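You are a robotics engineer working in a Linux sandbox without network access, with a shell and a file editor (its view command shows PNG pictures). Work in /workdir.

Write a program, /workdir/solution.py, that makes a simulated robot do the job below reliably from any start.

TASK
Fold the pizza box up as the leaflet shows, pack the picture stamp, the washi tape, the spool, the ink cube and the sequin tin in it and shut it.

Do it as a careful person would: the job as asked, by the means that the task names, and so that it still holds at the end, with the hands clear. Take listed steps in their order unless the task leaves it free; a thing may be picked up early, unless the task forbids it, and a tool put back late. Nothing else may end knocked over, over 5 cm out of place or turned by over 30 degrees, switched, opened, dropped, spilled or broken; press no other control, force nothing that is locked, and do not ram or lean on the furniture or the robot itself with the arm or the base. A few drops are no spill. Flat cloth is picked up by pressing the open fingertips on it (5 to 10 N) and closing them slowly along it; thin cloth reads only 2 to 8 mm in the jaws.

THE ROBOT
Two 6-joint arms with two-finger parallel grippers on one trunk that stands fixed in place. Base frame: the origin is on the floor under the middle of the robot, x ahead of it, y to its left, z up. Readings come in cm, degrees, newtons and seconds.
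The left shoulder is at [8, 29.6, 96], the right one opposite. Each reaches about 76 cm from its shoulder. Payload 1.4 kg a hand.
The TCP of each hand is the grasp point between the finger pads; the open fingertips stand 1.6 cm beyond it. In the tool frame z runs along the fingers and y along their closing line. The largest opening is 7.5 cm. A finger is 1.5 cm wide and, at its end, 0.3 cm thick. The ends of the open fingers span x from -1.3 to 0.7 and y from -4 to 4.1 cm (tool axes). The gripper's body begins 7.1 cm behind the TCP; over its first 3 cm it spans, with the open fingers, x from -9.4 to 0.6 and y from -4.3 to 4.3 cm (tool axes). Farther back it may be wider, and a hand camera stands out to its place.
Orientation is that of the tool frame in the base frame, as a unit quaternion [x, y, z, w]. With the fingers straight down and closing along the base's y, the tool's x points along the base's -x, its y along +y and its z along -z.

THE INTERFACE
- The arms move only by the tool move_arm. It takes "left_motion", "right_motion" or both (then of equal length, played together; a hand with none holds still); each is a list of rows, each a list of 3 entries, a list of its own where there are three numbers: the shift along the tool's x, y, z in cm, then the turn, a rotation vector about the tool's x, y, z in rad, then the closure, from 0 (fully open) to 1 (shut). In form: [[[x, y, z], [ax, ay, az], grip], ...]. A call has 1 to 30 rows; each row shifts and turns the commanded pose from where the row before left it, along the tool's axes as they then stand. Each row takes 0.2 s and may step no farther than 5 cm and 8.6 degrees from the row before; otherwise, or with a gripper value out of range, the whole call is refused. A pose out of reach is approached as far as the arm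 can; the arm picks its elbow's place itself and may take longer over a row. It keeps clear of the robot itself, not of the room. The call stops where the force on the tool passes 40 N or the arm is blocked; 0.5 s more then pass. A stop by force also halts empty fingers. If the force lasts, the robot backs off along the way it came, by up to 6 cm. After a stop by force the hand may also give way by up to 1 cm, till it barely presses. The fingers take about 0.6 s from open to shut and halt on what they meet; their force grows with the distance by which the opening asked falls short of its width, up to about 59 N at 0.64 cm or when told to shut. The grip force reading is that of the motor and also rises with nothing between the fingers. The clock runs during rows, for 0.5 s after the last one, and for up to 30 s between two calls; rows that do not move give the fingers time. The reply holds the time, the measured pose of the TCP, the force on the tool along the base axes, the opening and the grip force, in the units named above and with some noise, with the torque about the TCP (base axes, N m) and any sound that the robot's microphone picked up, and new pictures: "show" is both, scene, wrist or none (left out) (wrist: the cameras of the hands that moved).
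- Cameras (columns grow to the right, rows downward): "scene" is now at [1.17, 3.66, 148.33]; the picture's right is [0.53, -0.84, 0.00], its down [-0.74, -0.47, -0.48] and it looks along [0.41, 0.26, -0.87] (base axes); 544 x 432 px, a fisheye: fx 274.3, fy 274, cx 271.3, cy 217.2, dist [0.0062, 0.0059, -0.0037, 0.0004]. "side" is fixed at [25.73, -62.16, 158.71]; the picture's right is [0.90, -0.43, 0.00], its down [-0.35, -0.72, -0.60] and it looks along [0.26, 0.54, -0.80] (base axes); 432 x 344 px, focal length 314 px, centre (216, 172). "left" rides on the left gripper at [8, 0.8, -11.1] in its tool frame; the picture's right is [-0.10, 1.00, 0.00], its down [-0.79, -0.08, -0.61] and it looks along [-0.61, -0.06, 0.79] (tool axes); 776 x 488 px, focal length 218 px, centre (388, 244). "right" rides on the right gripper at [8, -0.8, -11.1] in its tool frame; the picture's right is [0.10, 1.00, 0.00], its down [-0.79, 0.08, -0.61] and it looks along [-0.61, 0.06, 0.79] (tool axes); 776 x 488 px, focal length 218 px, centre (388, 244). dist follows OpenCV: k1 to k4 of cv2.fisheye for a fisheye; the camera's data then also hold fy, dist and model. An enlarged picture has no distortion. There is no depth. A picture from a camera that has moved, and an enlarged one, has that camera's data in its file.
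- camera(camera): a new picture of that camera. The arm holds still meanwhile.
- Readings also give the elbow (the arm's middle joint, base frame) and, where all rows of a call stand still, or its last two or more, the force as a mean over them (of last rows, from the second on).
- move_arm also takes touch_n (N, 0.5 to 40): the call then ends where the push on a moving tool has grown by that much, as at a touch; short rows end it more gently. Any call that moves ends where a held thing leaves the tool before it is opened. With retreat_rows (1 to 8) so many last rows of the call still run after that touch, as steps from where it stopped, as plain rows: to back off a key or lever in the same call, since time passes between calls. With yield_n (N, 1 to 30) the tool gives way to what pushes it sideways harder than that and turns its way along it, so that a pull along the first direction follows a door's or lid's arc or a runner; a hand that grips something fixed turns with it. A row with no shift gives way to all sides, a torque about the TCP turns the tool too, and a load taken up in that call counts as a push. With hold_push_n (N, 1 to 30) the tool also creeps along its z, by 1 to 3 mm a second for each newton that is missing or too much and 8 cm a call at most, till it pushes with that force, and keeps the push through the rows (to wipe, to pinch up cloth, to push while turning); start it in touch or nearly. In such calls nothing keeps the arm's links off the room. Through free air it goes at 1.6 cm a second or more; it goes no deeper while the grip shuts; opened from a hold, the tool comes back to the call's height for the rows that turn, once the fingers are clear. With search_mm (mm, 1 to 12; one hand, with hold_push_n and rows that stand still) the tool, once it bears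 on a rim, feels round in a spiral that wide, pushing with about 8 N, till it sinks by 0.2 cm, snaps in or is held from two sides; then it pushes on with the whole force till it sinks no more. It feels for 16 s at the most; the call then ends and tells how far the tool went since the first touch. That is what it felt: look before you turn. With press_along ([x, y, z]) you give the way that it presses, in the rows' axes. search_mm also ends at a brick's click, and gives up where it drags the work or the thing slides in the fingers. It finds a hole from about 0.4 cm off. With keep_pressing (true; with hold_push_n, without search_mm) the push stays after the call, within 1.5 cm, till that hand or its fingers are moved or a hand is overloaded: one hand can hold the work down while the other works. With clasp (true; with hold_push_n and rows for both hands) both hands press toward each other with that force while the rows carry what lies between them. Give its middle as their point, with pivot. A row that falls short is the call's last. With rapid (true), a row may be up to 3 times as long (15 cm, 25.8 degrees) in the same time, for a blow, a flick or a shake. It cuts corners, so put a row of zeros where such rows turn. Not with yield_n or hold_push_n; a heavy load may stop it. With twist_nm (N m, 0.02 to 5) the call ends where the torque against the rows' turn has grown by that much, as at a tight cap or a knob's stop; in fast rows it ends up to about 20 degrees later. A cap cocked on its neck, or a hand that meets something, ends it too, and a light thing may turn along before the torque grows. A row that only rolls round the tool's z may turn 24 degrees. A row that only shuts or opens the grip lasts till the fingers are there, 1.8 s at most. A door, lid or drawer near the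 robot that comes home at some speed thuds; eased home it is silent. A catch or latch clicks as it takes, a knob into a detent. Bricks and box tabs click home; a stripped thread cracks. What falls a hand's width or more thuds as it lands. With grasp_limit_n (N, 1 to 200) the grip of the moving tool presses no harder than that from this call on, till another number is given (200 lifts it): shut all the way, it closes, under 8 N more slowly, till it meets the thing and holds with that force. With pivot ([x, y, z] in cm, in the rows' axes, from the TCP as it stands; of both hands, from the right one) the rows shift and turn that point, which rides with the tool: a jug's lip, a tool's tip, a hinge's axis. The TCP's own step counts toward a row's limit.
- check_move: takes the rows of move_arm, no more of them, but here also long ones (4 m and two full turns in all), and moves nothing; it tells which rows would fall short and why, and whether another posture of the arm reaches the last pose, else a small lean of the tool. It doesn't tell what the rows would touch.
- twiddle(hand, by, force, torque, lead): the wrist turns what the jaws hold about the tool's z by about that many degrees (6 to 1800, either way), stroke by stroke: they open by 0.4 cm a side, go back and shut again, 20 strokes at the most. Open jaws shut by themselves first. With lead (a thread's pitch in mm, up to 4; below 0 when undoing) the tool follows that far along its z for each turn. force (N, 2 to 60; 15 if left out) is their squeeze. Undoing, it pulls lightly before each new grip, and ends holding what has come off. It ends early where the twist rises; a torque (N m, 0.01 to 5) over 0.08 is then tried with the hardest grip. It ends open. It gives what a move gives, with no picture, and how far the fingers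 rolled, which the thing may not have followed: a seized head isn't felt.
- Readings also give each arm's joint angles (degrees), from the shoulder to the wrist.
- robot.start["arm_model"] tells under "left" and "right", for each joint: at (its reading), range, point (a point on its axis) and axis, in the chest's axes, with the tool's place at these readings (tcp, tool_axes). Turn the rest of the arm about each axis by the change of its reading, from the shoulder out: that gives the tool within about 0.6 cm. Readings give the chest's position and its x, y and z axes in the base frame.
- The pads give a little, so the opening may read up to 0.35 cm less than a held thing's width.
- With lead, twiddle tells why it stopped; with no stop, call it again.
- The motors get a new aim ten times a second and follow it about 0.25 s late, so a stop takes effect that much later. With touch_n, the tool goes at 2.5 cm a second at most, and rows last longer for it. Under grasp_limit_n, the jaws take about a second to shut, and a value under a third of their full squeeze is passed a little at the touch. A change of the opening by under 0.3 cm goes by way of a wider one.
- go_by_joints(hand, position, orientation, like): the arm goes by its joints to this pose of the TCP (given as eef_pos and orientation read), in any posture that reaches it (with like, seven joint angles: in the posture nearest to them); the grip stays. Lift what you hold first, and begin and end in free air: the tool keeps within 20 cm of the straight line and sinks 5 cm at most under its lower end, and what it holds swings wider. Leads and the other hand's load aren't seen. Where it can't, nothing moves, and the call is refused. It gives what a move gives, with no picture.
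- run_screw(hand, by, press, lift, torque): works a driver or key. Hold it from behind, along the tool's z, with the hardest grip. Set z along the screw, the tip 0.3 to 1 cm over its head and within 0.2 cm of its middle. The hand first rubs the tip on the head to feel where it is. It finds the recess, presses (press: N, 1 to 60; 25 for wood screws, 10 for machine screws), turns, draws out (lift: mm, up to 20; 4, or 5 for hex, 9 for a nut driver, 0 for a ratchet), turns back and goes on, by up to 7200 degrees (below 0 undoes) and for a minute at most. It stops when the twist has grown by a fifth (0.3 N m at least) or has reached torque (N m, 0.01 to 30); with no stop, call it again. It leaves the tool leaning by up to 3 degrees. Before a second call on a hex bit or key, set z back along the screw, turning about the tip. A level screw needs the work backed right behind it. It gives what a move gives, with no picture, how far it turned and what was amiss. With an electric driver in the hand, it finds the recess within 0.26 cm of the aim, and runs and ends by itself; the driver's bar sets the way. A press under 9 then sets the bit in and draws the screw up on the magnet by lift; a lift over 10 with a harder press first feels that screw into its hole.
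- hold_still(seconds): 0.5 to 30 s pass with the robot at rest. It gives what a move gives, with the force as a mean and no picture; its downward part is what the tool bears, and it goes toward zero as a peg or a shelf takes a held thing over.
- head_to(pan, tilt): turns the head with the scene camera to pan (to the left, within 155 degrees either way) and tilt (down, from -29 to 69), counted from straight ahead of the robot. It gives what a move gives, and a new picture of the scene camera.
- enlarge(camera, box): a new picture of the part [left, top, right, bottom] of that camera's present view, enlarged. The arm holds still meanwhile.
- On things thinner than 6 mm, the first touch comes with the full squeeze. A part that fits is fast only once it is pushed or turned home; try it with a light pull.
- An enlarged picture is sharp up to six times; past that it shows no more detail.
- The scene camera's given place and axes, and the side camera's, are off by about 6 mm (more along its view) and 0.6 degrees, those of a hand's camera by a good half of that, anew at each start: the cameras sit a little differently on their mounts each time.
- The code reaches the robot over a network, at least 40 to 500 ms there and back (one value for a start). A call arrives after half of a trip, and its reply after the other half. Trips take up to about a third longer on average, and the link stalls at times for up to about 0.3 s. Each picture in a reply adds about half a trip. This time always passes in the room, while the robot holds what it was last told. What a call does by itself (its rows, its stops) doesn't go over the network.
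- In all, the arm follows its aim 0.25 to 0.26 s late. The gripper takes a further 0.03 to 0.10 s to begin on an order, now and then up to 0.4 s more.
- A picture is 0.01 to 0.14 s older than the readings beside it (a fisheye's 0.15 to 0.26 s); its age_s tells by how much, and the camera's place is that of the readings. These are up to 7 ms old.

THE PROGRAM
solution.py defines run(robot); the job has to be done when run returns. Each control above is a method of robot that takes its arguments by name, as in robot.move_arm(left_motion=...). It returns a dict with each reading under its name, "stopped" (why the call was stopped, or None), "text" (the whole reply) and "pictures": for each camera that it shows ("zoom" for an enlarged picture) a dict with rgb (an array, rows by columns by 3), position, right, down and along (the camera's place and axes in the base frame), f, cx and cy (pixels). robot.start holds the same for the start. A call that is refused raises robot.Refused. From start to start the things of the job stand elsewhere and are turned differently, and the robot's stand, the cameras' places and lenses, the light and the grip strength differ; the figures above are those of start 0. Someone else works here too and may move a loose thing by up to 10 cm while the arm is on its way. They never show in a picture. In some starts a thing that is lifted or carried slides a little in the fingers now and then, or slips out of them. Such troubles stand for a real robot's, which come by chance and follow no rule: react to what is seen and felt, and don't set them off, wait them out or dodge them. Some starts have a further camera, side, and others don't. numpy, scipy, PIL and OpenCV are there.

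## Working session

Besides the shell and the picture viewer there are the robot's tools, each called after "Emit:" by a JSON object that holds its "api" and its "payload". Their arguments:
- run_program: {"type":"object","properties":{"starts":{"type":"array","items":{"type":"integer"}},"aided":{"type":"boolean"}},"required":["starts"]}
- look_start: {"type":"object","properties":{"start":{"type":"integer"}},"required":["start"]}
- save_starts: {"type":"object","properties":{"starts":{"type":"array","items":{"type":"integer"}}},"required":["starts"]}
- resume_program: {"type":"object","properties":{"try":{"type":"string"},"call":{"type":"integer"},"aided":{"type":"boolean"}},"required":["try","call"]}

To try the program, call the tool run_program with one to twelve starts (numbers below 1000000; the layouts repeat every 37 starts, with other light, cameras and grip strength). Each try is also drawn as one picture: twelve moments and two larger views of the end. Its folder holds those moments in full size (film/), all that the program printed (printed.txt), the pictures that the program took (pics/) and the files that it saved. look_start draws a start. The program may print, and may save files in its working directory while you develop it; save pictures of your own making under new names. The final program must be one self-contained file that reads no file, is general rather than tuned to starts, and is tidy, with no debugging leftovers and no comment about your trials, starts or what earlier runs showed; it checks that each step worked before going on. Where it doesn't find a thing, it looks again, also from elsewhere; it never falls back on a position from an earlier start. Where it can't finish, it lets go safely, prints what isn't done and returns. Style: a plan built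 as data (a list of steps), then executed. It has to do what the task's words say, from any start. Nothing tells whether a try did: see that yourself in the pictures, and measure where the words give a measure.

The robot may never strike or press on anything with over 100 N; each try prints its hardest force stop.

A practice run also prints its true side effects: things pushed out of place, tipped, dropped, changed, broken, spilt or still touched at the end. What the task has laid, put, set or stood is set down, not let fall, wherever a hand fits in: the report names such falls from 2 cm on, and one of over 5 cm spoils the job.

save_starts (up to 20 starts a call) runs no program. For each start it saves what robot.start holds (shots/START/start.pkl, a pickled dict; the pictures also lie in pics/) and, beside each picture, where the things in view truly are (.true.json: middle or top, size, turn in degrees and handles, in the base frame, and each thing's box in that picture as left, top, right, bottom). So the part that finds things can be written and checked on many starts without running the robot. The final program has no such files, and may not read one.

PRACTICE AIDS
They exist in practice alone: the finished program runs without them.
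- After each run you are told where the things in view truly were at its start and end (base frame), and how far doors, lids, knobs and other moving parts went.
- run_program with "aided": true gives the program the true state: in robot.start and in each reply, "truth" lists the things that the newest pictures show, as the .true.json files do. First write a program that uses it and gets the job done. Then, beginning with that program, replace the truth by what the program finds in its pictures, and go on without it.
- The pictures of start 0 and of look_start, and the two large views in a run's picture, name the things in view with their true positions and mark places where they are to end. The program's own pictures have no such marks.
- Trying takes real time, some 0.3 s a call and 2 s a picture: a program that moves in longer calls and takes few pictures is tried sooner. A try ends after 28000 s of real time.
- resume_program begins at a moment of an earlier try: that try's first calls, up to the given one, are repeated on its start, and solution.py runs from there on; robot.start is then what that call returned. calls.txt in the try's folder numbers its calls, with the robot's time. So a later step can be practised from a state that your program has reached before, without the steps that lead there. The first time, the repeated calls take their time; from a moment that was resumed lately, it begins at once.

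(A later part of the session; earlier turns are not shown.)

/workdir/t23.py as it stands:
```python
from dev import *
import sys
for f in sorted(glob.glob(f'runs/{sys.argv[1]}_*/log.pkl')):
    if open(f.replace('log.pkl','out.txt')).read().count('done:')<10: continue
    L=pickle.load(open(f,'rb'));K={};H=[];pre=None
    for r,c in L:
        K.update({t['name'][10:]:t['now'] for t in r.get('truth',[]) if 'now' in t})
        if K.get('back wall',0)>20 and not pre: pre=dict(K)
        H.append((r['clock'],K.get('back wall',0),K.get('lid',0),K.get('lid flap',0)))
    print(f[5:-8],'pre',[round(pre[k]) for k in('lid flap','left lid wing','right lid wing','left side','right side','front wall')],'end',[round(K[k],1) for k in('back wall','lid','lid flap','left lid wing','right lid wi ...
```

Emit:
{"api": "run_program", "payload": {"starts": [300,301,302,303,304,305,306,307,308,309,310,311]}}

```text
start 300: the program ran to its end; ended at 1589 s after 703 calls; force stops 0; side effects: none; picture: runs/107_start300/film.png
truly, at the start (base frame, cm): pizza box middle [44.1, -14.8, 74.1], turned -179.0 degrees; picture stamp middle [51.5, 21.6, 75.9], turned -100.0 degrees; pizza box inside top [44.1, -14.9, 74.3], turned -179.0 degrees; washi tape middle [60.4, 19.3, 75.7], turned -106.0 degrees; spool middle [54.0, 13.4, 76.3], turned -106.0 degrees; ink cube middle [44.7, 15.8, 75.8], turned -115.0 degrees; sequin tin middle [42.6, 24.0, 75.9], turned -106.0 degrees; pizza box right front ear middle [33.3, -3.6, 74.1], turned to -0.0 degrees (shut 90.0, open 0.0); pizza box right side middle [33.4, -14.8, 74.1], turned to -0.0 degrees (shut 90.0, open 0.0); pizza box front wall middle [44.0, -3.5, 74.1], turned to -0.0 degrees (shut 90.0, open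 0.0); goods board middle [50.6, 18.3, 74.4], turned -106.0 degrees; pizza box wall top middle [44.0, -0.6, 74.1], turned to -0.0 degrees (shut 90.0, open 0.0); pizza box inner wall middle [43.9, 2.2, 74.1], turned to -0.0 degrees (shut 90.0, open 0.0); pizza box right back ear middle [33.5, -26.0, 74.1], turned to 0.0 degrees (shut 90.0, open 0.0); pizza box left front ear middle [54.7, -3.4, 74.1], turned to -0.0 degrees (shut 90.0, open 0.0); pizza box back wall middle [44.2, -26.0, 74.1], turned to -0.0 degrees (shut 90.0, open 0.0)
truly, at the end (base frame, cm): pizza box middle [39.4, -7.0, 74.1], turned -171.0 degrees; picture stamp middle [36.9, -11.5, 75.4], turned -82.0 degrees; pizza box inside top [39.5, -7.2, 74.3], turned -171.0 degrees; washi tape middle [43.3, -12.2, 75.2], turned -141.0 degrees; spool middle [42.2, -7.5, 75.8], turned -171.0 degrees; ink cube middle [41.9, -3.0, 75.3], turned -81.0 degrees; sequin tin middle [36.2, -5.0, 75.4], turned -171.0 degrees; pizza box right back ear middle [35.4, -16.1, 76.7], turned to 89.7 degrees (shut 90.0, open 0.0); pizza box back wall middle [40.8, -15.7, 76.7], turned to 87.7 degrees (shut 90.0, open 0.0); pizza box left back ear middle [45.9, -14.5, 76.6], turned to 89.5 degrees (shut 90.0, open 0.0); goods board middle [50.7, 18.3, 74.4], turned -106.0 degrees; pizza box right lid wing middle [31.9, -8.7, 76.9], turned to 89.3 degrees (shut 90.0, open 0.0); pizza box right side middle [31.4, -8.3, 76.7], turned to 89.6 degrees (shut 90.0, open 0.0); pizza box lid middle [39.5, -7.7, 78.9], turned to 94.5 degrees (shut 90.0, open 0.0); pizza box left lid wing middle [47.0, -6.3, 76.9], turned to 92.8 degrees (shut 90.0, open 0.0)
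truly, parts that move: pizza box right front ear turns from 90 (shut) to 0 (open) degrees: -0 at the start, -23.5 to 156.1 on the way, 89.6 at the end; pizza box right side turns from 90 (shut) to 0 (open) degrees: -0 at the start, -0 to 146.5 on the way, 89.6 at the end; pizza box front wall turns from 90 (shut) to 0 (open) degrees: -0 at the start, -7.6 to 90.5 on the way, 89.5 at the end; pizza box wall top turns from 90 (shut) to 0 (open) degrees: -0 at the start, -0.3 to 97.3 on the way, 90.1 at the end; pizza box inner wall turns from 90 (shut) to 0 (open) degrees: -0 at the start, -0.1 to 109.5 on the way, 90.4 at the end; pizza box right back ear turns from 90 (shut) to 0 (open) degrees: 0 at the start, -23.8 to 162.3 on the way, 89.7 at the end; pizza box left front ear turns from 90 (shut) to 0 (open) degrees: -0 at the start, -55.7 to 156.8 on the way, 89.6 at the end; pizza box back wall turns from 90 (shut) to 0 (open) degrees: -0 at the start, -0.5 to 90.6 on the way, 87.7 at the end
done: stand the sides up
done: crease the sides
done: turn the ears in
done: raise the front wall
done: roll the inner wall into its slots
done: stand the wings up
done: stand the flap up
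done: pack the goods
done: set right any that have shifted
done: raise the back wall
done: shut the lid
done: press the tabs home

start 301: the program ran to its end; ended at 1711 s after 770 calls; force stops 0; side effects: none; picture: runs/107_start301/film.png
truly, at the start (base frame, cm): pizza box middle [55.2, -31.3, 74.1], turned 144.0 degrees; picture stamp middle [58.1, 21.3, 75.9], turned 61.0 degrees; pizza box inside top [55.1, -31.5, 74.3], turned 144.0 degrees; washi tape middle [50.4, 26.4, 75.7], turned 55.0 degrees; spool middle [58.4, 29.9, 76.3], turned 55.0 degrees; ink cube middle [66.4, 24.6, 75.8], turned 46.0 degrees; sequin tin middle [65.7, 16.1, 75.9], turned 55.0 degrees; pizza box right side middle [46.5, -25.1, 74.1], turned to 0.0 degrees (shut 90.0, open 0.0); pizza box right front ear middle [53.1, -16.0, 74.1], turned to -0.0 degrees (shut 90.0, open 0.0); pizza box right back ear middle [40.0, -34.2, 74.1], turned to 0.0 degrees (shut 90.0, open 0.0); pizza box front wall middle [61.8, -22.2, 74.1], turned to -0.0 degrees (shut 90.0, open 0.0); pizza box right lid wing middle [34.4, -43.8, 74.1], turned to 0.0 degrees (shut 90.0, open 0.0); pizza box wall top middle [63.5, -19.9, 74.1], turned to -0.0 degrees (shut 90.0, open 0.0); pizza box back wall middle [48.7, -40.5, 74.1], turned to -0.0 degrees (shut 90.0, open 0.0); pizza box inner wall middle [65.2, -17.6, 74.1], turned to 0.0 degrees (shut 90.0, open 0.0)
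truly, at the end (base frame, cm): pizza box middle [49.8, 4.8, 74.1], turned -174.0 degrees; picture stamp middle [47.3, 0.7, 75.4], turned -85.0 degrees; pizza box inside top [49.8, 4.7, 74.3], turned -174.0 degrees; washi tape middle [53.4, 0.3, 75.2], turned -29.0 degrees; spool middle [52.3, 5.3, 75.8], turned 32.0 degrees; ink cube middle [52.7, 9.3, 75.3], turned 5.0 degrees; sequin tin middle [46.4, 7.2, 75.4], turned -28.0 degrees; pizza box right front ear middle [43.8, 12.6, 76.7], turned to 89.6 degrees (shut 90.0, open 0.0); pizza box wall top middle [49.0, 13.1, 79.3], turned to 89.4 degrees (shut 90.0, open 0.0); pizza box front wall middle [49.0, 13.5, 76.7], turned to 89.5 degrees (shut 90.0, open 0.0); pizza box inner wall middle [49.0, 12.8, 76.7], turned to 91.0 degrees (shut 90.0, open 0.0); pizza box lid flap middle [49.1, 12.4, 77.0], turned to 85.5 degrees (shut 90.0, open 0.0); goods board middle [60.1, 24.1, 74.4], turned 55.0 degrees; pizza box left front ear middle [54.2, 13.7, 76.7], turned to 89.6 degrees (shut 90.0, open 0.0); pizza box right side middle [41.7, 4.0, 76.7], turned to 89.3 degrees (shut 90.0, open 0.0); pizza box right lid wing middle [42.1, 3.7, 77.2], turned to 87.9 degrees (shut 90.0, open 0.0)
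truly, parts that move: pizza box right side turns from 90 (shut) to 0 (open) degrees: 0 at the start, -0.2 to 147.1 on the way, 89.3 at the end; pizza box right front ear turns from 90 (shut) to 0 (open) degrees: -0 at the start, -25.4 to 156.2 on the way, 89.6 at the end; pizza box right back ear turns from 90 (shut) to 0 (open) degrees: 0 at the start, -25.7 to 161.4 on the way, 90.4 at the end; pizza box front wall turns from 90 (shut) to 0 (open) degrees: -0 at the start, -3.6 to 90.5 on the way, 89.5 at the end; pizza box right lid wing turns from 90 (shut) to 0 (open) degrees: 0 at the start, 0 to 146.4 on the way, 87.9 at the end; pizza box wall top turns from 90 (shut) to 0 (open) degrees: -0 at the start, -0.1 to 97.2 on the way, 89.4 at the end; pizza box back wall turns from 90 (shut) to 0 (open) degrees: -0 at the start, -6.4 to 90.5 on the way, 88.2 at the end; pizza box inner wall turns from 90 (shut) to 0 (open) degrees: 0 at the start, -0.2 to 109.9 on the way, 91 at the end
done: stand the sides up
done: crease the sides
done: turn the ears in
done: raise the front wall
done: roll the inner wall into its slots
done: stand the wings up
done: stand the flap up
done: pack the goods
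done: set right any that have shifted
done: raise the back wall
done: shut the lid
done: press the tabs home

start 302: the program ran to its end; ended at 1993 s after 911 calls; force stops 1, the hardest at 40 N; side effects: none; picture: runs/107_start302/film.png
truly, at the start (base frame, cm): pizza box middle [49.9, -17.3, 74.1], turned 178.0 degrees; picture stamp middle [48.3, 22.5, 75.9], turned -153.0 degrees; pizza box inside top [49.9, -17.5, 74.3], turned 178.0 degrees; washi tape middle [51.8, 14.0, 75.7], turned -159.0 degrees; spool middle [43.2, 15.6, 76.3], turned -159.0 degrees; ink cube middle [39.5, 24.4, 75.8], turned -168.0 degrees; sequin tin middle [44.9, 31.0, 75.9], turned -159.0 degrees; pizza box right front ear middle [39.6, -5.7, 74.1], turned to -0.0 degrees (shut 90.0, open 0.0); pizza box right side middle [39.2, -16.9, 74.1], turned to -0.0 degrees (shut 90.0, open 0.0); goods board middle [45.1, 21.2, 74.4], turned -159.0 degrees; pizza box wall top middle [50.4, -3.2, 74.1], turned to -0.0 degrees (shut 90.0, open 0.0); pizza box front wall middle [50.3, -6.1, 74.1], turned to -0.0 degrees (shut 90.0, open 0.0); pizza box inner wall middle [50.5, -0.4, 74.1], turned to -0.0 degrees (shut 90.0, open 0.0); pizza box right back ear middle [38.8, -28.1, 74.1], turned to 0.0 degrees (shut 90.0, open 0.0); pizza box back wall middle [49.4, -28.5, 74.1], turned to -0.0 degrees (shut 90.0, open 0.0); pizza box left front ear middle [61.0, -6.5, 74.1], turned to -0.0 degrees (shut 90.0, open 0.0)
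truly, at the end (base frame, cm): pizza box middle [38.5, -10.2, 74.1], turned -170.0 degrees; picture stamp middle [36.2, -14.2, 75.4], turned 100.0 degrees; pizza box inside top [38.6, -10.4, 74.3], turned -170.0 degrees; washi tape middle [42.3, -14.9, 75.2], turned 135.0 degrees; spool middle [41.1, -9.6, 75.8], turned 135.0 degrees; ink cube middle [40.8, -5.3, 75.3], turned 100.0 degrees; sequin tin middle [35.4, -8.2, 75.4], turned 150.0 degrees; pizza box right back ear middle [34.7, -19.4, 76.7], turned to 89.5 degrees (shut 90.0, open 0.0); pizza box back wall middle [40.0, -18.9, 76.7], turned to 87.6 degrees (shut 90.0, open 0.0); goods board middle [45.1, 21.2, 74.4], turned -159.0 degrees; pizza box left back ear middle [45.2, -17.6, 76.7], turned to 89.4 degrees (shut 90.0, open 0.0); pizza box right lid wing middle [31.0, -12.0, 77.0], turned to 89.2 degrees (shut 90.0, open 0.0); pizza box lid middle [38.6, -10.9, 79.0], turned to 94.0 degrees (shut 90.0, open 0.0); pizza box right side middle [30.5, -11.6, 76.7], turned to 89.5 degrees (shut 90.0, open 0.0); pizza box left lid wing middle [46.2, -9.4, 77.0], turned to 89.1 degrees (shut 90.0, open 0.0); pizza box left side middle [46.6, -8.9, 76.7], turned to 89.5 degrees (shut 90.0, open 0.0)
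truly, parts that move: pizza box right front ear turns from 90 (shut) to 0 (open) degrees: -0 at the start, -22.5 to 156.1 on the way, 89.6 at the end; pizza box right side turns from 90 (shut) to 0 (open) degrees: -0 at the start, -0.2 to 146.1 on the way, 89.5 at the end; pizza box wall top turns from 90 (shut) to 0 (open) degrees: -0 at the start, -0.3 to 96.4 on the way, 88.3 at the end; pizza box front wall turns from 90 (shut) to 0 (open) degrees: -0 at the start, -5.3 to 90.5 on the way, 89.4 at the end; pizza box inner wall turns from 90 (shut) to 0 (open) degrees: -0 at the start, -0.2 to 107.5 on the way, 91 at the end; pizza box right back ear turns from 90 (shut) to 0 (open) degrees: 0 at the start, -22.8 to 162.3 on the way, 89.5 at the end; pizza box back wall turns from 90 (shut) to 0 (open) degrees: -0 at the start, -1.6 to 90.5 on the way, 87.6 at the end; pizza box left front ear turns from 90 (shut) to 0 (open) degrees: -0 at the start, -25.3 to 156.7 on the way, 89.6 at the end
done: stand the sides up
done: crease the sides
done: turn the ears in
done: raise the front wall
done: roll the inner wall into its slots
done: stand the wings up
done: stand the flap up
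done: pack the goods
done: set right any that have shifted
done: raise the back wall
done: shut the lid
done: press the tabs home

start 303: the program ran to its end; ended at 2037 s after 879 calls; force stops 1, the hardest at 40 N; side effects: none; picture: runs/107_start303/film.png
truly, at the start (base frame, cm): pizza box middle [50.8, -8.8, 74.1], turned 159.0 degrees; picture stamp middle [48.4, 22.4, 75.9], turned 58.0 degrees; pizza box inside top [50.7, -8.9, 74.3], turned 159.0 degrees; washi tape middle [41.1, 27.9, 75.7], turned 52.0 degrees; spool middle [49.2, 30.9, 76.3], turned 52.0 degrees; ink cube middle [56.9, 25.2, 75.8], turned 43.0 degrees; sequin tin middle [55.7, 16.8, 75.9], turned 52.0 degrees; pizza box right side middle [40.8, -4.9, 74.1], turned to -0.0 degrees (shut 90.0, open 0.0); pizza box right back ear middle [36.8, -15.3, 74.1], turned to 0.0 degrees (shut 90.0, open 0.0); pizza box right front ear middle [44.9, 5.6, 74.1], turned to -0.0 degrees (shut 90.0, open 0.0); pizza box right lid wing middle [33.7, -26.0, 74.1], turned to 0.0 degrees (shut 90.0, open 0.0); pizza box back wall middle [46.7, -19.2, 74.1], turned to -0.0 degrees (shut 90.0, open 0.0); pizza box front wall middle [54.9, 1.7, 74.1], turned to -0.0 degrees (shut 90.0, open 0.0); pizza box wall top middle [55.9, 4.4, 74.1], turned to -0.0 degrees (shut 90.0, open 0.0); pizza box inner wall middle [56.9, 7.0, 74.1], turned to -0.0 degrees (shut 90.0, open 0.0); pizza box lid middle [42.8, -29.2, 74.1], turned to 0.0 degrees (shut 90.0, open 0.0)
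truly, at the end (base frame, cm): pizza box middle [46.3, 1.2, 74.1], turned 175.0 degrees; picture stamp middle [42.9, -2.4, 75.4], turned -95.0 degrees; pizza box inside top [46.2, 1.1, 74.3], turned 175.0 degrees; washi tape middle [48.6, -4.5, 75.2], turned -15.0 degrees; spool middle [48.9, 0.6, 75.8], turned -45.0 degrees; ink cube middle [49.5, 4.7, 75.3], turned -6.0 degrees; sequin tin middle [43.6, 4.1, 75.4], turned -29.0 degrees; goods board middle [50.5, 25.1, 74.4], turned 52.0 degrees; pizza box right front ear middle [41.8, 10.0, 76.7], turned to 89.6 degrees (shut 90.0, open 0.0); pizza box wall top middle [47.0, 9.5, 79.3], turned to 88.8 degrees (shut 90.0, open 0.0); pizza box right back ear middle [40.2, -6.6, 76.7], turned to 89.5 degrees (shut 90.0, open 0.0); pizza box back wall middle [45.5, -7.5, 76.7], turned to 87.6 degrees (shut 90.0, open 0.0); pizza box front wall middle [47.0, 9.9, 76.7], turned to 89.5 degrees (shut 90.0, open 0.0); pizza box inner wall middle [46.9, 9.2, 76.7], turned to 91.6 degrees (shut 90.0, open 0.0); pizza box lid flap middle [46.9, 8.8, 76.8], turned to 84.6 degrees (shut 90.0, open 0.0); pizza box left back ear middle [50.8, -7.5, 76.7], turned to 89.4 degrees (shut 90.0, open 0.0)
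truly, parts that move: pizza box right side turns from 90 (shut) to 0 (open) degrees: -0 at the start, -0 to 144.9 on the way, 89.5 at the end; pizza box right back ear turns from 90 (shut) to 0 (open) degrees: 0 at the start, -20.2 to 162.1 on the way, 89.5 at the end; pizza box right front ear turns from 90 (shut) to 0 (open) degrees: -0 at the start, -19.9 to 155.9 on the way, 89.6 at the end; pizza box right lid wing turns from 90 (shut) to 0 (open) degrees: 0 at the start, 0 to 160.5 on the way, 89.2 at the end; pizza box back wall turns from 90 (shut) to 0 (open) degrees: -0 at the start, -7.4 to 90.5 on the way, 87.6 at the end; pizza box front wall turns from 90 (shut) to 0 (open) degrees: -0 at the start, -3.7 to 90.5 on the way, 89.5 at the end; pizza box wall top turns from 90 (shut) to 0 (open) degrees: -0 at the start, -0.3 to 96.9 on the way, 88.8 at the end; pizza box inner wall turns from 90 (shut) to 0 (open) degrees: -0 at the start, -0.1 to 102.5 on the way, 91.6 at the end
done: stand the sides up
done: crease the sides
done: turn the ears in
done: raise the front wall
done: roll the inner wall into its slots
done: stand the wings up
done: stand the flap up
done: pack the goods
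done: set right any that have shifted
done: raise the back wall
done: shut the lid
done: press the tabs home

start 304: the program ran to its end; ended at 1711 s after 807 calls; force stops 3, the hardest at 40 N; side effects: none; picture: runs/107_start304/film.png
truly, at the start (base frame, cm): pizza box middle [39.3, -10.4, 74.1], turned 179.0 degrees; picture stamp middle [46.9, 28.5, 75.9], turned -79.0 degrees; pizza box inside top [39.3, -10.6, 74.3], turned 179.0 degrees; washi tape middle [56.1, 29.5, 75.7], turned -85.0 degrees; spool middle [52.2, 21.7, 76.3], turned -85.0 degrees; ink cube middle [42.6, 20.6, 75.8], turned -94.0 degrees; sequin tin middle [37.8, 27.6, 75.9], turned -85.0 degrees; pizza box right front ear middle [28.9, 1.1, 74.1], turned to -0.0 degrees (shut 90.0, open 0.0); pizza box right side middle [28.6, -10.2, 74.1], turned to -0.0 degrees (shut 90.0, open 0.0); pizza box front wall middle [39.6, 0.8, 74.1], turned to -0.0 degrees (shut 90.0, open 0.0); pizza box wall top middle [39.6, 3.7, 74.1], turned to -0.0 degrees (shut 90.0, open 0.0); pizza box inner wall middle [39.7, 6.6, 74.1], turned to -0.0 degrees (shut 90.0, open 0.0); pizza box right back ear middle [28.4, -21.4, 74.1], turned to 0.0 degrees (shut 90.0, open 0.0); goods board middle [47.2, 25.1, 74.4], turned -85.0 degrees; pizza box left front ear middle [50.3, 0.6, 74.1], turned to -0.0 degrees (shut 90.0, open 0.0); pizza box back wall middle [39.1, -21.6, 74.1], turned to -0.0 degrees (shut 90.0, open 0.0)
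truly, at the end (base frame, cm): pizza box middle [35.1, -8.8, 74.1], turned -170.0 degrees; picture stamp middle [32.7, -13.2, 75.4], turned -80.0 degrees; pizza box inside top [35.1, -8.9, 74.3], turned -170.0 degrees; washi tape middle [38.9, -13.2, 75.2], turned -136.0 degrees; spool middle [37.6, -8.2, 75.8], turned -152.0 degrees; ink cube middle [37.4, -4.0, 75.3], turned -171.0 degrees; sequin tin middle [31.7, -6.5, 75.4], turned -166.0 degrees; pizza box right back ear middle [31.2, -17.9, 76.7], turned to 89.4 degrees (shut 90.0, open 0.0); pizza box back wall middle [36.5, -17.4, 76.7], turned to 87.6 degrees (shut 90.0, open 0.0); goods board middle [47.2, 25.1, 74.4], turned -85.0 degrees; pizza box left back ear middle [41.6, -16.1, 76.6], turned to 89.5 degrees (shut 90.0, open 0.0); pizza box lid middle [35.2, -9.5, 79.0], turned to 94.0 degrees (shut 90.0, open 0.0); pizza box right lid wing middle [27.5, -10.5, 77.0], turned to 89.0 degrees (shut 90.0, open 0.0); pizza box right side middle [27.0, -10.1, 76.7], turned to 89.5 degrees (shut 90.0, open 0.0); pizza box left lid wing middle [42.7, -7.9, 77.0], turned to 89.5 degrees (shut 90.0, open 0.0); pizza box left side middle [43.0, -7.4, 76.7], turned to 91.1 degrees (shut 90.0, open 0.0)
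truly, parts that move: pizza box right front ear turns from 90 (shut) to 0 (open) degrees: -0 at the start, -36.9 to 155.6 on the way, 89.6 at the end; pizza box right side turns from 90 (shut) to 0 (open) degrees: -0 at the start, -0.2 to 150.5 on the way, 89.5 at the end; pizza box front wall turns from 90 (shut) to 0 (open) degrees: -0 at the start, -1.4 to 90.5 on the way, 89.6 at the end; pizza box wall top turns from 90 (shut) to 0 (open) degrees: -0 at the start, -2.1 to 86.3 on the way, 83.2 at the end; pizza box inner wall turns from 90 (shut) to 0 (open) degrees: -0 at the start, -0.2 to 139.1 on the way, 97.3 at the end; pizza box right back ear turns from 90 (shut) to 0 (open) degrees: 0 at the start, -37.4 to 162.2 on the way, 89.4 at the end; pizza box left front ear turns from 90 (shut) to 0 (open) degrees: -0 at the start, -47.9 to 156.7 on the way, 89.6 at the end; pizza box back wall turns from 90 (shut) to 0 (open) degrees: -0 at the start, -2.2 to 90.5 on the way, 87.6 at the end
done: stand the sides up
done: crease the sides
done: turn the ears in
done: raise the front wall
done: roll the inner wall into its slots
done: stand the wings up
done: stand the flap up
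done: pack the goods
done: set right any that have shifted
done: raise the back wall
done: shut the lid
done: press the tabs home

start 305: the program ran to its end; ended at 2046 s after 822 calls; force stops 0; side effects: none; picture: runs/107_start305/film.png
truly, at the start (base frame, cm): pizza box middle [45.2, -19.1, 74.1], turned 172.0 degrees; picture stamp middle [51.9, 18.2, 75.9], turned 163.0 degrees; pizza box inside top [45.2, -19.2, 74.3], turned 172.0 degrees; washi tape middle [48.5, 9.7, 75.7], turned 157.0 degrees; spool middle [43.5, 16.8, 76.3], turned 157.0 degrees; ink cube middle [47.1, 25.7, 75.8], turned 148.0 degrees; sequin tin middle [55.6, 26.7, 75.9], turned 157.0 degrees; pizza box right front ear middle [36.2, -6.4, 74.1], turned to -0.0 degrees (shut 90.0, open 0.0); pizza box right side middle [34.6, -17.5, 74.1], turned to -0.0 degrees (shut 90.0, open 0.0); pizza box front wall middle [46.8, -7.9, 74.1], turned to -0.0 degrees (shut 90.0, open 0.0); pizza box wall top middle [47.2, -5.1, 74.1], turned to -0.0 degrees (shut 90.0, open 0.0); pizza box inner wall middle [47.6, -2.3, 74.1], turned to -0.0 degrees (shut 90.0, open 0.0); pizza box right back ear middle [33.0, -28.6, 74.1], turned to 0.0 degrees (shut 90.0, open 0.0); pizza box left front ear middle [57.4, -9.5, 74.1], turned to -0.0 degrees (shut 90.0, open 0.0); pizza box back wall middle [43.6, -30.2, 74.1], turned to -0.0 degrees (shut 90.0, open 0.0); goods board middle [48.8, 19.5, 74.4], turned 157.0 degrees
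truly, at the end (base frame, cm): pizza box middle [48.2, -6.1, 74.1], turned -171.0 degrees; picture stamp middle [45.7, -10.3, 75.4], turned 99.0 degrees; pizza box inside top [48.3, -6.3, 74.3], turned -171.0 degrees; washi tape middle [52.1, -10.8, 75.2], turned -153.0 degrees; spool middle [50.7, -5.7, 75.8], turned 176.0 degrees; ink cube middle [50.8, -1.5, 75.3], turned 100.0 degrees; sequin tin middle [45.1, -3.6, 75.4], turned 164.0 degrees; pizza box right back ear middle [44.4, -15.2, 76.7], turned to 89.5 degrees (shut 90.0, open 0.0); pizza box back wall middle [49.6, -14.8, 76.7], turned to 87.7 degrees (shut 90.0, open 0.0); goods board middle [48.8, 19.5, 74.4], turned 157.0 degrees; pizza box right lid wing middle [40.6, -7.8, 77.0], turned to 88.1 degrees (shut 90.0, open 0.0); pizza box right side middle [40.2, -7.4, 76.7], turned to 90.6 degrees (shut 90.0, open 0.0); pizza box left back ear middle [54.8, -13.5, 76.7], turned to 89.5 degrees (shut 90.0, open 0.0); pizza box lid middle [48.4, -6.8, 79.0], turned to 94.3 degrees (shut 90.0, open 0.0)
truly, parts that move: pizza box right front ear turns from 90 (shut) to 0 (open) degrees: -0 at the start, -48.6 to 156 on the way, 89.6 at the end; pizza box right side turns from 90 (shut) to 0 (open) degrees: -0 at the start, -0 to 153.8 on the way, 90.6 at the end; pizza box front wall turns from 90 (shut) to 0 (open) degrees: -0 at the start, -3.1 to 90.5 on the way, 89.5 at the end; pizza box wall top turns from 90 (shut) to 0 (open) degrees: -0 at the start, -0.2 to 97.8 on the way, 84.2 at the end; pizza box inner wall turns from 90 (shut) to 0 (open) degrees: -0 at the start, -0.1 to 109 on the way, 94.9 at the end; pizza box right back ear turns from 90 (shut) to 0 (open) degrees: 0 at the start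, -49 to 161.7 on the way, 89.5 at the end; pizza box left front ear turns from 90 (shut) to 0 (open) degrees: -0 at the start, -30.5 to 156.5 on the way, 89.6 at the end; pizza box back wall turns from 90 (shut) to 0 (open) degrees: -0 at the start, -0.8 to 90.5 on the way, 87.7 at the end
done: stand the sides up
done: crease the sides
done: turn the ears in
done: raise the front wall
done: roll the inner wall into its slots
done: stand the wings up
done: stand the flap up
done: pack the goods
done: set right any that have shifted
done: raise the back wall
done: shut the lid
done: press the tabs home

start 306: the program ran to its end; ended at 2011 s after 908 calls; force stops 0; side effects: none; picture: runs/107_start306/film.png
truly, at the start (base frame, cm): pizza box middle [50.9, -29.0, 74.1], turned 172.0 degrees; picture stamp middle [54.2, 3.9, 75.9], turned 106.0 degrees; pizza box inside top [50.8, -29.1, 74.3], turned 172.0 degrees; washi tape middle [45.2, 2.1, 75.7], turned 100.0 degrees; spool middle [48.4, 10.2, 76.3], turned 100.0 degrees; ink cube middle [57.8, 12.1, 75.8], turned 91.0 degrees; sequin tin middle [63.3, 5.6, 75.9], turned 100.0 degrees; pizza box right front ear middle [41.8, -16.3, 74.1], turned to -0.0 degrees (shut 90.0, open 0.0); pizza box right side middle [40.2, -27.5, 74.1], turned to -0.0 degrees (shut 90.0, open 0.0); pizza box front wall middle [52.4, -17.8, 74.1], turned to -0.0 degrees (shut 90.0, open 0.0); pizza box wall top middle [52.8, -15.0, 74.1], turned to -0.0 degrees (shut 90.0, open 0.0); pizza box inner wall middle [53.2, -12.2, 74.1], turned to -0.0 degrees (shut 90.0, open 0.0); pizza box right back ear middle [38.7, -38.5, 74.1], turned to 0.0 degrees (shut 90.0, open 0.0); pizza box back wall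 middle [49.3, -40.1, 74.1], turned to -0.0 degrees (shut 90.0, open 0.0); pizza box left front ear middle [63.0, -19.3, 74.1], turned to -0.0 degrees (shut 90.0, open 0.0); pizza box left side middle [61.5, -30.5, 74.1], turned to -0.0 degrees (shut 90.0, open 0.0)
truly, at the end (base frame, cm): pizza box middle [45.0, -10.3, 74.1], turned -170.0 degrees; picture stamp middle [42.6, -15.0, 75.4], turned 100.0 degrees; pizza box inside top [45.1, -10.5, 74.3], turned -170.0 degrees; washi tape middle [48.7, -14.7, 75.2], turned -30.0 degrees; spool middle [47.7, -10.0, 75.8], turned -137.0 degrees; ink cube middle [47.1, -5.4, 75.3], turned 11.0 degrees; sequin tin middle [41.8, -8.6, 75.4], turned 45.0 degrees; pizza box right back ear middle [41.3, -19.4, 76.6], turned to 89.5 degrees (shut 90.0, open 0.0); pizza box back wall middle [46.5, -19.0, 76.7], turned to 87.7 degrees (shut 90.0, open 0.0); pizza box right lid wing middle [37.5, -12.1, 77.0], turned to 89.9 degrees (shut 90.0, open 0.0); pizza box right side middle [37.1, -11.7, 76.7], turned to 91.3 degrees (shut 90.0, open 0.0); pizza box left back ear middle [51.7, -17.6, 76.7], turned to 89.4 degrees (shut 90.0, open 0.0); pizza box lid middle [45.2, -11.0, 79.0], turned to 94.4 degrees (shut 90.0, open 0.0); pizza box left lid wing middle [52.5, -9.5, 77.0], turned to 94.9 degrees (shut 90.0, open 0.0); pizza box left side middle [53.1, -8.9, 76.7], turned to 89.6 degrees (shut 90.0, open 0.0); pizza box right front ear middle [38.5, -3.0, 76.6], turned to 89.6 degrees (shut 90.0, open 0.0)
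truly, parts that move: pizza box right front ear turns from 90 (shut) to 0 (open) degrees: -0 at the start, -50.7 to 155.8 on the way, 89.6 at the end; pizza box right side turns from 90 (shut) to 0 (open) degrees: -0 at the start, -0 to 154.5 on the way, 91.3 at the end; pizza box front wall turns from 90 (shut) to 0 (open) degrees: -0 at the start, -0.6 to 90.5 on the way, 89.5 at the end; pizza box wall top turns from 90 (shut) to 0 (open) degrees: -0 at the start, -0.2 to 97.7 on the way, 88.4 at the end; pizza box inner wall turns from 90 (shut) to 0 (open) degrees: -0 at the start, -0.3 to 105.6 on the way, 92.1 at the end; pizza box right back ear turns from 90 (shut) to 0 (open) degrees: 0 at the start, -51.1 to 162.1 on the way, 89.5 at the end; pizza box back wall turns from 90 (shut) to 0 (open) degrees: -0 at the start, -0.8 to 90.6 on the way, 87.7 at the end; pizza box left front ear turns from 90 (shut) to 0 (open) degrees: -0 at the start, -32.8 to 157 on the way, 89.6 at the end
done: stand the sides up
done: crease the sides
done: turn the ears in
done: raise the front wall
done: roll the inner wall into its slots
done: stand the wings up
done: stand the flap up
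done: pack the goods
done: set right any that have shifted
done: raise the back wall
done: shut the lid
done: press the tabs home

start 307: the program ran to its end; ended at 685 s after 500 calls; force stops 6, the hardest at 40 N; side effects: none; picture: runs/107_start307/film.png
truly, at the start (base frame, cm): pizza box middle [35.1, -29.4, 74.1], turned 148.0 degrees; picture stamp middle [37.3, 28.2, 75.9], turned -102.0 degrees; pizza box inside top [35.0, -29.5, 74.3], turned 148.0 degrees; washi tape middle [46.1, 25.5, 75.7], turned -108.0 degrees; spool middle [39.5, 19.9, 76.3], turned -108.0 degrees; ink cube middle [30.3, 22.7, 75.8], turned -117.0 degrees; sequin tin middle [28.6, 31.0, 75.9], turned -108.0 degrees; pizza box right front ear middle [31.9, -14.2, 74.1], turned to -0.0 degrees (shut 90.0, open 0.0); goods board middle [36.3, 25.0, 74.4], turned -108.0 degrees; pizza box right side middle [26.0, -23.7, 74.1], turned to -0.0 degrees (shut 90.0, open 0.0); pizza box inner wall middle [44.0, -14.9, 74.1], turned to 0.0 degrees (shut 90.0, open 0.0); pizza box wall top middle [42.5, -17.3, 74.1], turned to -0.0 degrees (shut 90.0, open 0.0); pizza box front wall middle [41.0, -19.8, 74.1], turned to -0.0 degrees (shut 90.0, open 0.0); pizza box right back ear middle [20.1, -33.3, 74.1], turned to 0.0 degrees (shut 90.0, open 0.0); pizza box left front ear middle [50.1, -25.4, 74.1], turned to -0.0 degrees (shut 90.0, open 0.0); pizza box back wall middle [29.2, -38.9, 74.1], turned to -0.0 degrees (shut 90.0, open 0.0)
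truly, at the end (base frame, cm): pizza box middle [35.9, -35.8, 74.2], turned 142.0 degrees; picture stamp middle [37.3, 28.2, 75.9], turned -102.0 degrees; pizza box inside top [35.8, -35.9, 74.3], turned 142.0 degrees; washi tape middle [46.1, 25.5, 75.7], turned -108.0 degrees; spool middle [39.5, 19.9, 76.3], turned -108.0 degrees; ink cube middle [30.3, 22.7, 75.8], turned -117.0 degrees; sequin tin middle [28.6, 31.0, 75.9], turned -108.0 degrees; pizza box back wall middle [29.0, -44.6, 74.1], turned to -0.0 degrees (shut 90.0, open 0.0); pizza box right back ear middle [21.3, -38.5, 76.0], turned to -0.1 degrees (shut 90.0, open 0.0); pizza box right side middle [28.2, -29.7, 76.0], turned to 47.2 degrees (shut 90.0, open 0.0); pizza box left back ear middle [37.5, -51.2, 74.2], turned to 0.3 degrees (shut 90.0, open 0.0); pizza box left side middle [44.4, -42.4, 74.2], turned to 0.2 degrees (shut 90.0, open 0.0); pizza box lid middle [22.4, -53.1, 74.1], turned to 0.0 degrees (shut 90.0, open 0.0); goods board middle [36.3, 25.0, 74.4], turned -108.0 degrees; pizza box left lid wing middle [29.8, -59.3, 74.2], turned to 0.1 degrees (shut 90.0, open 0.0); pizza box right lid wing middle [14.6, -47.3, 74.2], turned to 0.2 degrees (shut 90.0, open 0.0)
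truly, parts that move: pizza box right front ear turns from 90 (shut) to 0 (open) degrees: -0 at the start, -0 to -0 on the way, -0 at the end; pizza box right side turns from 90 (shut) to 0 (open) degrees: -0 at the start, -0 to 91.5 on the way, 47.2 at the end; pizza box inner wall turns from 90 (shut) to 0 (open) degrees: 0 at the start, 0 to 0 on the way, 0 at the end; pizza box wall top turns from 90 (shut) to 0 (open) degrees: -0 at the start, -0 to -0 on the way, -0 at the end; pizza box front wall turns from 90 (shut) to 0 (open) degrees: -0 at the start, -0 to 0.4 on the way, 0 at the end; pizza box right back ear turns from 90 (shut) to 0 (open) degrees: 0 at the start, -0.1 to 0 on the way, -0.1 at the end; pizza box left front ear turns from 90 (shut) to 0 (open) degrees: -0 at the start, -0 to 0.1 on the way, 0 at the end; pizza box back wall turns from 90 (shut) to 0 (open) degrees: -0 at the start, -0 to 0.2 on the way, -0 at the end
stopped, as the right side did not come right in 30 attempts; not done: stand the sides up, crease the sides, turn the ears in, raise the front wall, roll the inner wall into its slots, stand the wings up, stand the flap up, pack the goods, set right any that have shifted, raise the back wall, shut the lid, press the tabs home

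start 308: the program ran to its end; ended at 1745 s after 804 calls; force stops 1, the hardest at 40 N; side effects: none; picture: runs/107_start308/film.png
truly, at the start (base frame, cm): pizza box middle [48.4, -6.0, 74.1], turned 170.0 degrees; picture stamp middle [48.5, 25.6, 75.9], turned 69.0 degrees; pizza box inside top [48.3, -6.2, 74.3], turned 170.0 degrees; washi tape middle [40.2, 29.6, 75.7], turned 63.0 degrees; spool middle [47.7, 34.1, 76.3], turned 63.0 degrees; ink cube middle [56.3, 29.9, 75.8], turned 54.0 degrees; sequin tin middle [56.7, 21.4, 75.9], turned 63.0 degrees; pizza box right side middle [37.8, -4.2, 74.1], turned to -0.0 degrees (shut 90.0, open 0.0); pizza box right front ear middle [39.8, 6.9, 74.1], turned to -0.0 degrees (shut 90.0, open 0.0); pizza box right back ear middle [35.9, -15.2, 74.1], turned to 0.0 degrees (shut 90.0, open 0.0); goods board middle [50.1, 28.6, 74.4], turned 63.0 degrees; pizza box front wall middle [50.3, 5.0, 74.1], turned to -0.0 degrees (shut 90.0, open 0.0); pizza box back wall middle [46.4, -17.1, 74.1], turned to -0.0 degrees (shut 90.0, open 0.0); pizza box wall top middle [50.8, 7.9, 74.1], turned to -0.0 degrees (shut 90.0, open 0.0); pizza box right lid wing middle [35.0, -26.3, 74.1], turned to 0.0 degrees (shut 90.0, open 0.0); pizza box inner wall middle [51.3, 10.7, 74.1], turned to -0.0 degrees (shut 90.0, open 0.0)
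truly, at the end (base frame, cm): pizza box middle [41.5, 9.4, 74.1], turned 176.0 degrees; picture stamp middle [38.0, 6.0, 75.4], turned -94.0 degrees; pizza box inside top [41.4, 9.3, 74.3], turned 176.0 degrees; washi tape middle [43.9, 4.1, 75.2], turned -31.0 degrees; spool middle [44.1, 9.0, 75.8], turned -31.0 degrees; ink cube middle [44.8, 13.1, 75.3], turned -4.0 degrees; sequin tin middle [38.6, 12.2, 75.4], turned -16.0 degrees; pizza box wall top middle [42.0, 17.8, 79.3], turned to 89.8 degrees (shut 90.0, open 0.0); pizza box right front ear middle [36.8, 18.1, 76.7], turned to 89.6 degrees (shut 90.0, open 0.0); goods board middle [50.1, 28.6, 74.4], turned 63.0 degrees; pizza box front wall middle [42.1, 18.1, 76.7], turned to 89.5 degrees (shut 90.0, open 0.0); pizza box inner wall middle [42.0, 17.4, 76.7], turned to 90.7 degrees (shut 90.0, open 0.0); pizza box lid flap middle [42.0, 17.0, 76.9], turned to 84.9 degrees (shut 90.0, open 0.0); pizza box left front ear middle [47.3, 17.4, 76.7], turned to 89.6 degrees (shut 90.0, open 0.0); pizza box right side middle [33.3, 10.0, 76.7], turned to 89.4 degrees (shut 90.0, open 0.0); pizza box right lid wing middle [33.7, 9.6, 77.1], turned to 89.3 degrees (shut 90.0, open 0.0)
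truly, parts that move: pizza box right side turns from 90 (shut) to 0 (open) degrees: -0 at the start, -0 to 148.9 on the way, 89.4 at the end; pizza box right front ear turns from 90 (shut) to 0 (open) degrees: -0 at the start, -30.4 to 156.4 on the way, 89.6 at the end; pizza box right back ear turns from 90 (shut) to 0 (open) degrees: 0 at the start, -30.9 to 162.4 on the way, 90.6 at the end; pizza box front wall turns from 90 (shut) to 0 (open) degrees: -0 at the start, -1.7 to 90.5 on the way, 89.5 at the end; pizza box back wall turns from 90 (shut) to 0 (open) degrees: -0 at the start, -0.3 to 90.5 on the way, 88.3 at the end; pizza box wall top turns from 90 (shut) to 0 (open) degrees: -0 at the start, -0.1 to 97.1 on the way, 89.8 at the end; pizza box right lid wing turns from 90 (shut) to 0 (open) degrees: 0 at the start, -9.3 to 150.9 on the way, 89.3 at the end; pizza box inner wall turns from 90 (shut) to 0 (open) degrees: -0 at the start, -0.2 to 108.3 on the way, 90.7 at the end
done: stand the sides up
done: crease the sides
done: turn the ears in
done: raise the front wall
done: roll the inner wall into its slots
done: stand the wings up
done: stand the flap up
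done: pack the goods
done: set right any that have shifted
done: raise the back wall
done: shut the lid
done: press the tabs home

start 309: the program ran to its end; ended at 1911 s after 967 calls; force stops 2, the hardest at 40 N; side effects: none; picture: runs/107_start309/film.png
truly, at the start (base frame, cm): pizza box middle [47.0, -17.4, 74.1], turned 169.0 degrees; picture stamp middle [50.3, 10.1, 75.9], turned 110.0 degrees; pizza box inside top [46.9, -17.6, 74.3], turned 169.0 degrees; washi tape middle [41.4, 7.7, 75.7], turned 104.0 degrees; spool middle [44.1, 15.9, 76.3], turned 104.0 degrees; ink cube middle [53.4, 18.4, 75.8], turned 95.0 degrees; sequin tin middle [59.2, 12.3, 75.9], turned 104.0 degrees; pizza box right side middle [36.4, -15.4, 74.1], turned to -0.0 degrees (shut 90.0, open 0.0); pizza box right front ear middle [38.5, -4.4, 74.1], turned to -0.0 degrees (shut 90.0, open 0.0); goods board middle [49.5, 13.4, 74.4], turned 104.0 degrees; pizza box right back ear middle [34.4, -26.4, 74.1], turned to 0.0 degrees (shut 90.0, open 0.0); pizza box front wall middle [49.1, -6.4, 74.1], turned to -0.0 degrees (shut 90.0, open 0.0); pizza box wall top middle [49.6, -3.5, 74.1], turned to -0.0 degrees (shut 90.0, open 0.0); pizza box back wall middle [44.9, -28.5, 74.1], turned to -0.0 degrees (shut 90.0, open 0.0); pizza box inner wall middle [50.1, -0.8, 74.1], turned to -0.0 degrees (shut 90.0, open 0.0); pizza box right lid wing middle [33.3, -37.5, 74.1], turned to 0.0 degrees (shut 90.0, open 0.0)
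truly, at the end (base frame, cm): pizza box middle [38.7, -11.1, 74.1], turned -175.0 degrees; picture stamp middle [35.7, -15.0, 75.4], turned 95.0 degrees; pizza box inside top [38.7, -11.3, 74.3], turned -175.0 degrees; washi tape middle [42.0, -16.0, 75.2], turned 33.0 degrees; spool middle [41.3, -10.7, 75.8], turned 34.0 degrees; ink cube middle [41.3, -7.0, 75.3], turned 5.0 degrees; sequin tin middle [35.3, -8.7, 75.4], turned 65.0 degrees; pizza box right back ear middle [34.2, -19.9, 76.7], turned to 89.5 degrees (shut 90.0, open 0.0); pizza box back wall middle [39.5, -19.8, 76.7], turned to 87.6 degrees (shut 90.0, open 0.0); pizza box left back ear middle [44.8, -18.9, 76.7], turned to 89.4 degrees (shut 90.0, open 0.0); pizza box right lid wing middle [31.1, -12.3, 77.0], turned to 89.4 degrees (shut 90.0, open 0.0); pizza box lid middle [38.8, -11.8, 79.0], turned to 94.0 degrees (shut 90.0, open 0.0); pizza box right side middle [30.6, -11.9, 76.7], turned to 89.5 degrees (shut 90.0, open 0.0); pizza box left lid wing middle [46.2, -10.9, 77.0], turned to 95.8 degrees (shut 90.0, open 0.0); goods board middle [49.5, 13.4, 74.4], turned 104.0 degrees; pizza box left side middle [46.8, -10.4, 76.7], turned to 89.5 degrees (shut 90.0, open 0.0)
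truly, parts that move: pizza box right side turns from 90 (shut) to 0 (open) degrees: -0 at the start, -0.2 to 151.5 on the way, 89.5 at the end; pizza box right front ear turns from 90 (shut) to 0 (open) degrees: -0 at the start, -40.4 to 156.1 on the way, 89.6 at the end; pizza box right back ear turns from 90 (shut) to 0 (open) degrees: 0 at the start, -40.8 to 162.2 on the way, 89.5 at the end; pizza box front wall turns from 90 (shut) to 0 (open) degrees: -0 at the start, -1.8 to 90.5 on the way, 89.5 at the end; pizza box wall top turns from 90 (shut) to 0 (open) degrees: -0 at the start, -0.1 to 97 on the way, 88.6 at the end; pizza box back wall turns from 90 (shut) to 0 (open) degrees: -0 at the start, -0.8 to 90.5 on the way, 87.6 at the end; pizza box inner wall turns from 90 (shut) to 0 (open) degrees: -0 at the start, -0.2 to 107 on the way, 91.9 at the end; pizza box right lid wing turns from 90 (shut) to 0 (open) degrees: 0 at the start, 0 to 161.5 on the way, 89.4 at the end
done: stand the sides up
done: crease the sides
done: turn the ears in
done: raise the front wall
done: roll the inner wall into its slots
done: stand the wings up
done: stand the flap up
done: pack the goods
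done: set right any that have shifted
done: raise the back wall
done: shut the lid
done: press the tabs home

start 310: the program ran to its end; ended at 2325 s after 924 calls; force stops 7, the hardest at 44 N; side effects: swap board was pushed out of place; picture: runs/107_start310/film.png
truly, at the start (base frame, cm): pizza box middle [44.0, -9.5, 74.1], turned 153.0 degrees; picture stamp middle [36.2, 26.5, 75.9], turned -180.0 degrees; pizza box inside top [43.9, -9.7, 74.3], turned 153.0 degrees; washi tape middle [35.5, 17.3, 75.7], turned 174.0 degrees; spool middle [28.6, 22.7, 76.3], turned 174.0 degrees; ink cube middle [29.4, 32.2, 75.8], turned 165.0 degrees; sequin tin middle [37.1, 35.7, 75.9], turned 174.0 degrees; pizza box right side middle [34.4, -4.7, 74.1], turned to -0.0 degrees (shut 90.0, open 0.0); pizza box right back ear middle [29.4, -14.7, 74.1], turned to 0.0 degrees (shut 90.0, open 0.0); goods board middle [32.8, 26.8, 74.4], turned 174.0 degrees; pizza box right front ear middle [39.4, 5.3, 74.1], turned to -0.0 degrees (shut 90.0, open 0.0); pizza box back wall middle [38.9, -19.6, 74.1], turned to -0.0 degrees (shut 90.0, open 0.0); pizza box right lid wing middle [25.3, -25.1, 74.1], turned to 0.0 degrees (shut 90.0, open 0.0); pizza box front wall middle [49.0, 0.5, 74.1], turned to -0.0 degrees (shut 90.0, open 0.0); pizza box wall top middle [50.3, 3.1, 74.1], turned to -0.0 degrees (shut 90.0, open 0.0); pizza box inner wall middle [51.6, 5.6, 74.1], turned to -0.0 degrees (shut 90.0, open 0.0)
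truly, at the end (base frame, cm): pizza box middle [34.2, 10.5, 74.6], turned -173.0 degrees; picture stamp middle [31.7, 6.1, 75.6], turned 98.0 degrees; pizza box inside top [34.2, 10.3, 74.7], turned -173.0 degrees; washi tape middle [38.0, 5.9, 75.4], turned 66.0 degrees; spool middle [37.0, 9.8, 76.2], turned -148.0 degrees; ink cube middle [36.8, 14.2, 75.9], turned -173.0 degrees; sequin tin middle [30.9, 11.8, 75.9], turned 107.0 degrees; goods board middle [31.0, 32.8, 74.4], turned 179.0 degrees; pizza box lid flap middle [37.9, -17.6, 84.4], turned to 60.2 degrees (shut 90.0, open 0.0); pizza box wall top middle [33.1, 18.5, 80.1], turned to 82.7 degrees (shut 90.0, open 0.0); pizza box front wall middle [33.1, 19.0, 77.5], turned to 89.5 degrees (shut 90.0, open 0.0); pizza box left front ear middle [38.3, 19.3, 77.6], turned to 89.6 degrees (shut 90.0, open 0.0); pizza box inner wall middle [33.2, 18.3, 77.6], turned to 96.4 degrees (shut 90.0, open 0.0); pizza box right front ear middle [27.9, 18.0, 77.5], turned to 89.6 degrees (shut 90.0, open 0.0); pizza box right lid wing middle [29.2, -10.7, 80.5], turned to 88.9 degrees (shut 90.0, open 0.0); pizza box lid middle [36.9, -10.3, 78.6], turned to 18.8 degrees (shut 90.0, open 0.0)
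truly, parts that move: pizza box right side turns from 90 (shut) to 0 (open) degrees: -0 at the start, -0 to 151.8 on the way, 89.6 at the end; pizza box right back ear turns from 90 (shut) to 0 (open) degrees: 0 at the start, -42.5 to 162.8 on the way, 94 at the end; pizza box right front ear turns from 90 (shut) to 0 (open) degrees: -0 at the start, -42.1 to 156.5 on the way, 89.6 at the end; pizza box back wall turns from 90 (shut) to 0 (open) degrees: -0 at the start, -2.1 to 91 on the way, 10.8 at the end; pizza box right lid wing turns from 90 (shut) to 0 (open) degrees: 0 at the start, 0 to 156.3 on the way, 88.9 at the end; pizza box front wall turns from 90 (shut) to 0 (open) degrees: -0 at the start, -0.5 to 90.5 on the way, 89.5 at the end; pizza box wall top turns from 90 (shut) to 0 (open) degrees: -0 at the start, -0.1 to 97.4 on the way, 82.7 at the end; pizza box inner wall turns from 90 (shut) to 0 (open) degrees: -0 at the start, -0.2 to 100.3 on the way, 96.4 at the end
done: stand the sides up
done: crease the sides
done: turn the ears in
done: raise the front wall
done: roll the inner wall into its slots
done: stand the wings up
done: stand the flap up
done: pack the goods
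done: set right any that have shifted
done: raise the back wall
stopped, as the lid did not come right in 5 attempts; not done: shut the lid, press the tabs home

start 311: the program ran to its end; ended at 2068 s after 970 calls; force stops 1, the hardest at 40 N; side effects: none; picture: runs/107_start311/film.png
truly, at the start (base frame, cm): pizza box middle [47.5, -18.6, 74.1], turned -168.0 degrees; picture stamp middle [47.8, 22.5, 75.9], turned 29.0 degrees; pizza box inside top [47.6, -18.8, 74.3], turned -168.0 degrees; washi tape middle [44.1, 30.9, 75.7], turned 23.0 degrees; spool middle [52.7, 29.5, 76.3], turned 23.0 degrees; ink cube middle [56.6, 20.7, 75.8], turned 14.0 degrees; sequin tin middle [51.4, 14.0, 75.9], turned 23.0 degrees; pizza box right front ear middle [34.8, -9.8, 74.1], turned to -0.0 degrees (shut 90.0, open 0.0); pizza box inner wall middle [44.1, -2.0, 74.1], turned to -0.0 degrees (shut 90.0, open 0.0); pizza box wall top middle [44.7, -4.8, 74.1], turned to -0.0 degrees (shut 90.0, open 0.0); pizza box front wall middle [45.3, -7.6, 74.1], turned to -0.0 degrees (shut 90.0, open 0.0); pizza box right side middle [37.0, -20.8, 74.1], turned to -0.0 degrees (shut 90.0, open 0.0); goods board middle [51.0, 23.8, 74.4], turned 23.0 degrees; pizza box left front ear middle [55.7, -5.5, 74.1], turned to -0.0 degrees (shut 90.0, open 0.0); pizza box right back ear middle [39.3, -31.7, 74.1], turned to 0.0 degrees (shut 90.0, open 0.0); pizza box left side middle [58.0, -16.5, 74.1], turned to -0.0 degrees (shut 90.0, open 0.0)
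truly, at the end (base frame, cm): pizza box middle [38.9, -7.2, 74.1], turned -169.0 degrees; picture stamp middle [36.5, -11.4, 75.4], turned -80.0 degrees; pizza box inside top [39.0, -7.4, 74.3], turned -169.0 degrees; washi tape middle [42.7, -11.4, 75.2], turned -56.0 degrees; spool middle [41.6, -6.5, 75.8], turned -55.0 degrees; ink cube middle [41.1, -2.5, 75.3], turned -80.0 degrees; sequin tin middle [35.6, -5.2, 75.4], turned -41.0 degrees; pizza box right back ear middle [35.2, -16.4, 76.7], turned to 89.5 degrees (shut 90.0, open 0.0); goods board middle [51.0, 23.8, 74.4], turned 23.0 degrees; pizza box back wall middle [40.6, -15.8, 76.7], turned to 87.6 degrees (shut 90.0, open 0.0); pizza box left back ear middle [45.7, -14.4, 76.7], turned to 89.4 degrees (shut 90.0, open 0.0); pizza box right lid wing middle [31.4, -9.0, 77.2], turned to 88.8 degrees (shut 90.0, open 0.0); pizza box right side middle [30.9, -8.7, 76.7], turned to 89.4 degrees (shut 90.0, open 0.0); pizza box lid middle [39.1, -7.9, 79.2], turned to 93.0 degrees (shut 90.0, open 0.0); pizza box left lid wing middle [46.3, -6.2, 77.2], turned to 97.2 degrees (shut 90.0, open 0.0); pizza box wall top middle [37.4, 1.0, 79.3], turned to 90.2 degrees (shut 90.0, open 0.0)
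truly, parts that move: pizza box right front ear turns from 90 (shut) to 0 (open) degrees: -0 at the start, -27.8 to 155.9 on the way, 89.6 at the end; pizza box inner wall turns from 90 (shut) to 0 (open) degrees: -0 at the start, -0.6 to 107.9 on the way, 90.3 at the end; pizza box wall top turns from 90 (shut) to 0 (open) degrees: -0 at the start, -0.1 to 97.2 on the way, 90.2 at the end; pizza box front wall turns from 90 (shut) to 0 (open) degrees: -0 at the start, -2 to 90.5 on the way, 89.5 at the end; pizza box right side turns from 90 (shut) to 0 (open) degrees: -0 at the start, -0 to 148.2 on the way, 89.4 at the end; pizza box left front ear turns from 90 (shut) to 0 (open) degrees: -0 at the start, -30.5 to 156.6 on the way, 89.6 at the end; pizza box right back ear turns from 90 (shut) to 0 (open) degrees: 0 at the start, -27.8 to 162.3 on the way, 89.5 at the end; pizza box left side turns from 90 (shut) to 0 (open) degrees: -0 at the start, -0 to 149 on the way, 89.3 at the end
done: stand the sides up
done: crease the sides
done: turn the ears in
done: raise the front wall
done: roll the inner wall into its slots
done: stand the wings up
done: stand the flap up
done: pack the goods
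done: set right any that have shifted
done: raise the back wall
done: shut the lid
done: press the tabs home
```

```bash
cd /workdir; N=$(ls -dt runs/*|head -1|cut -c6-8); cp solution.py sol_$N.py; cp -r src src_$N; python3 t23.py $N
```

```text
(no output)
```

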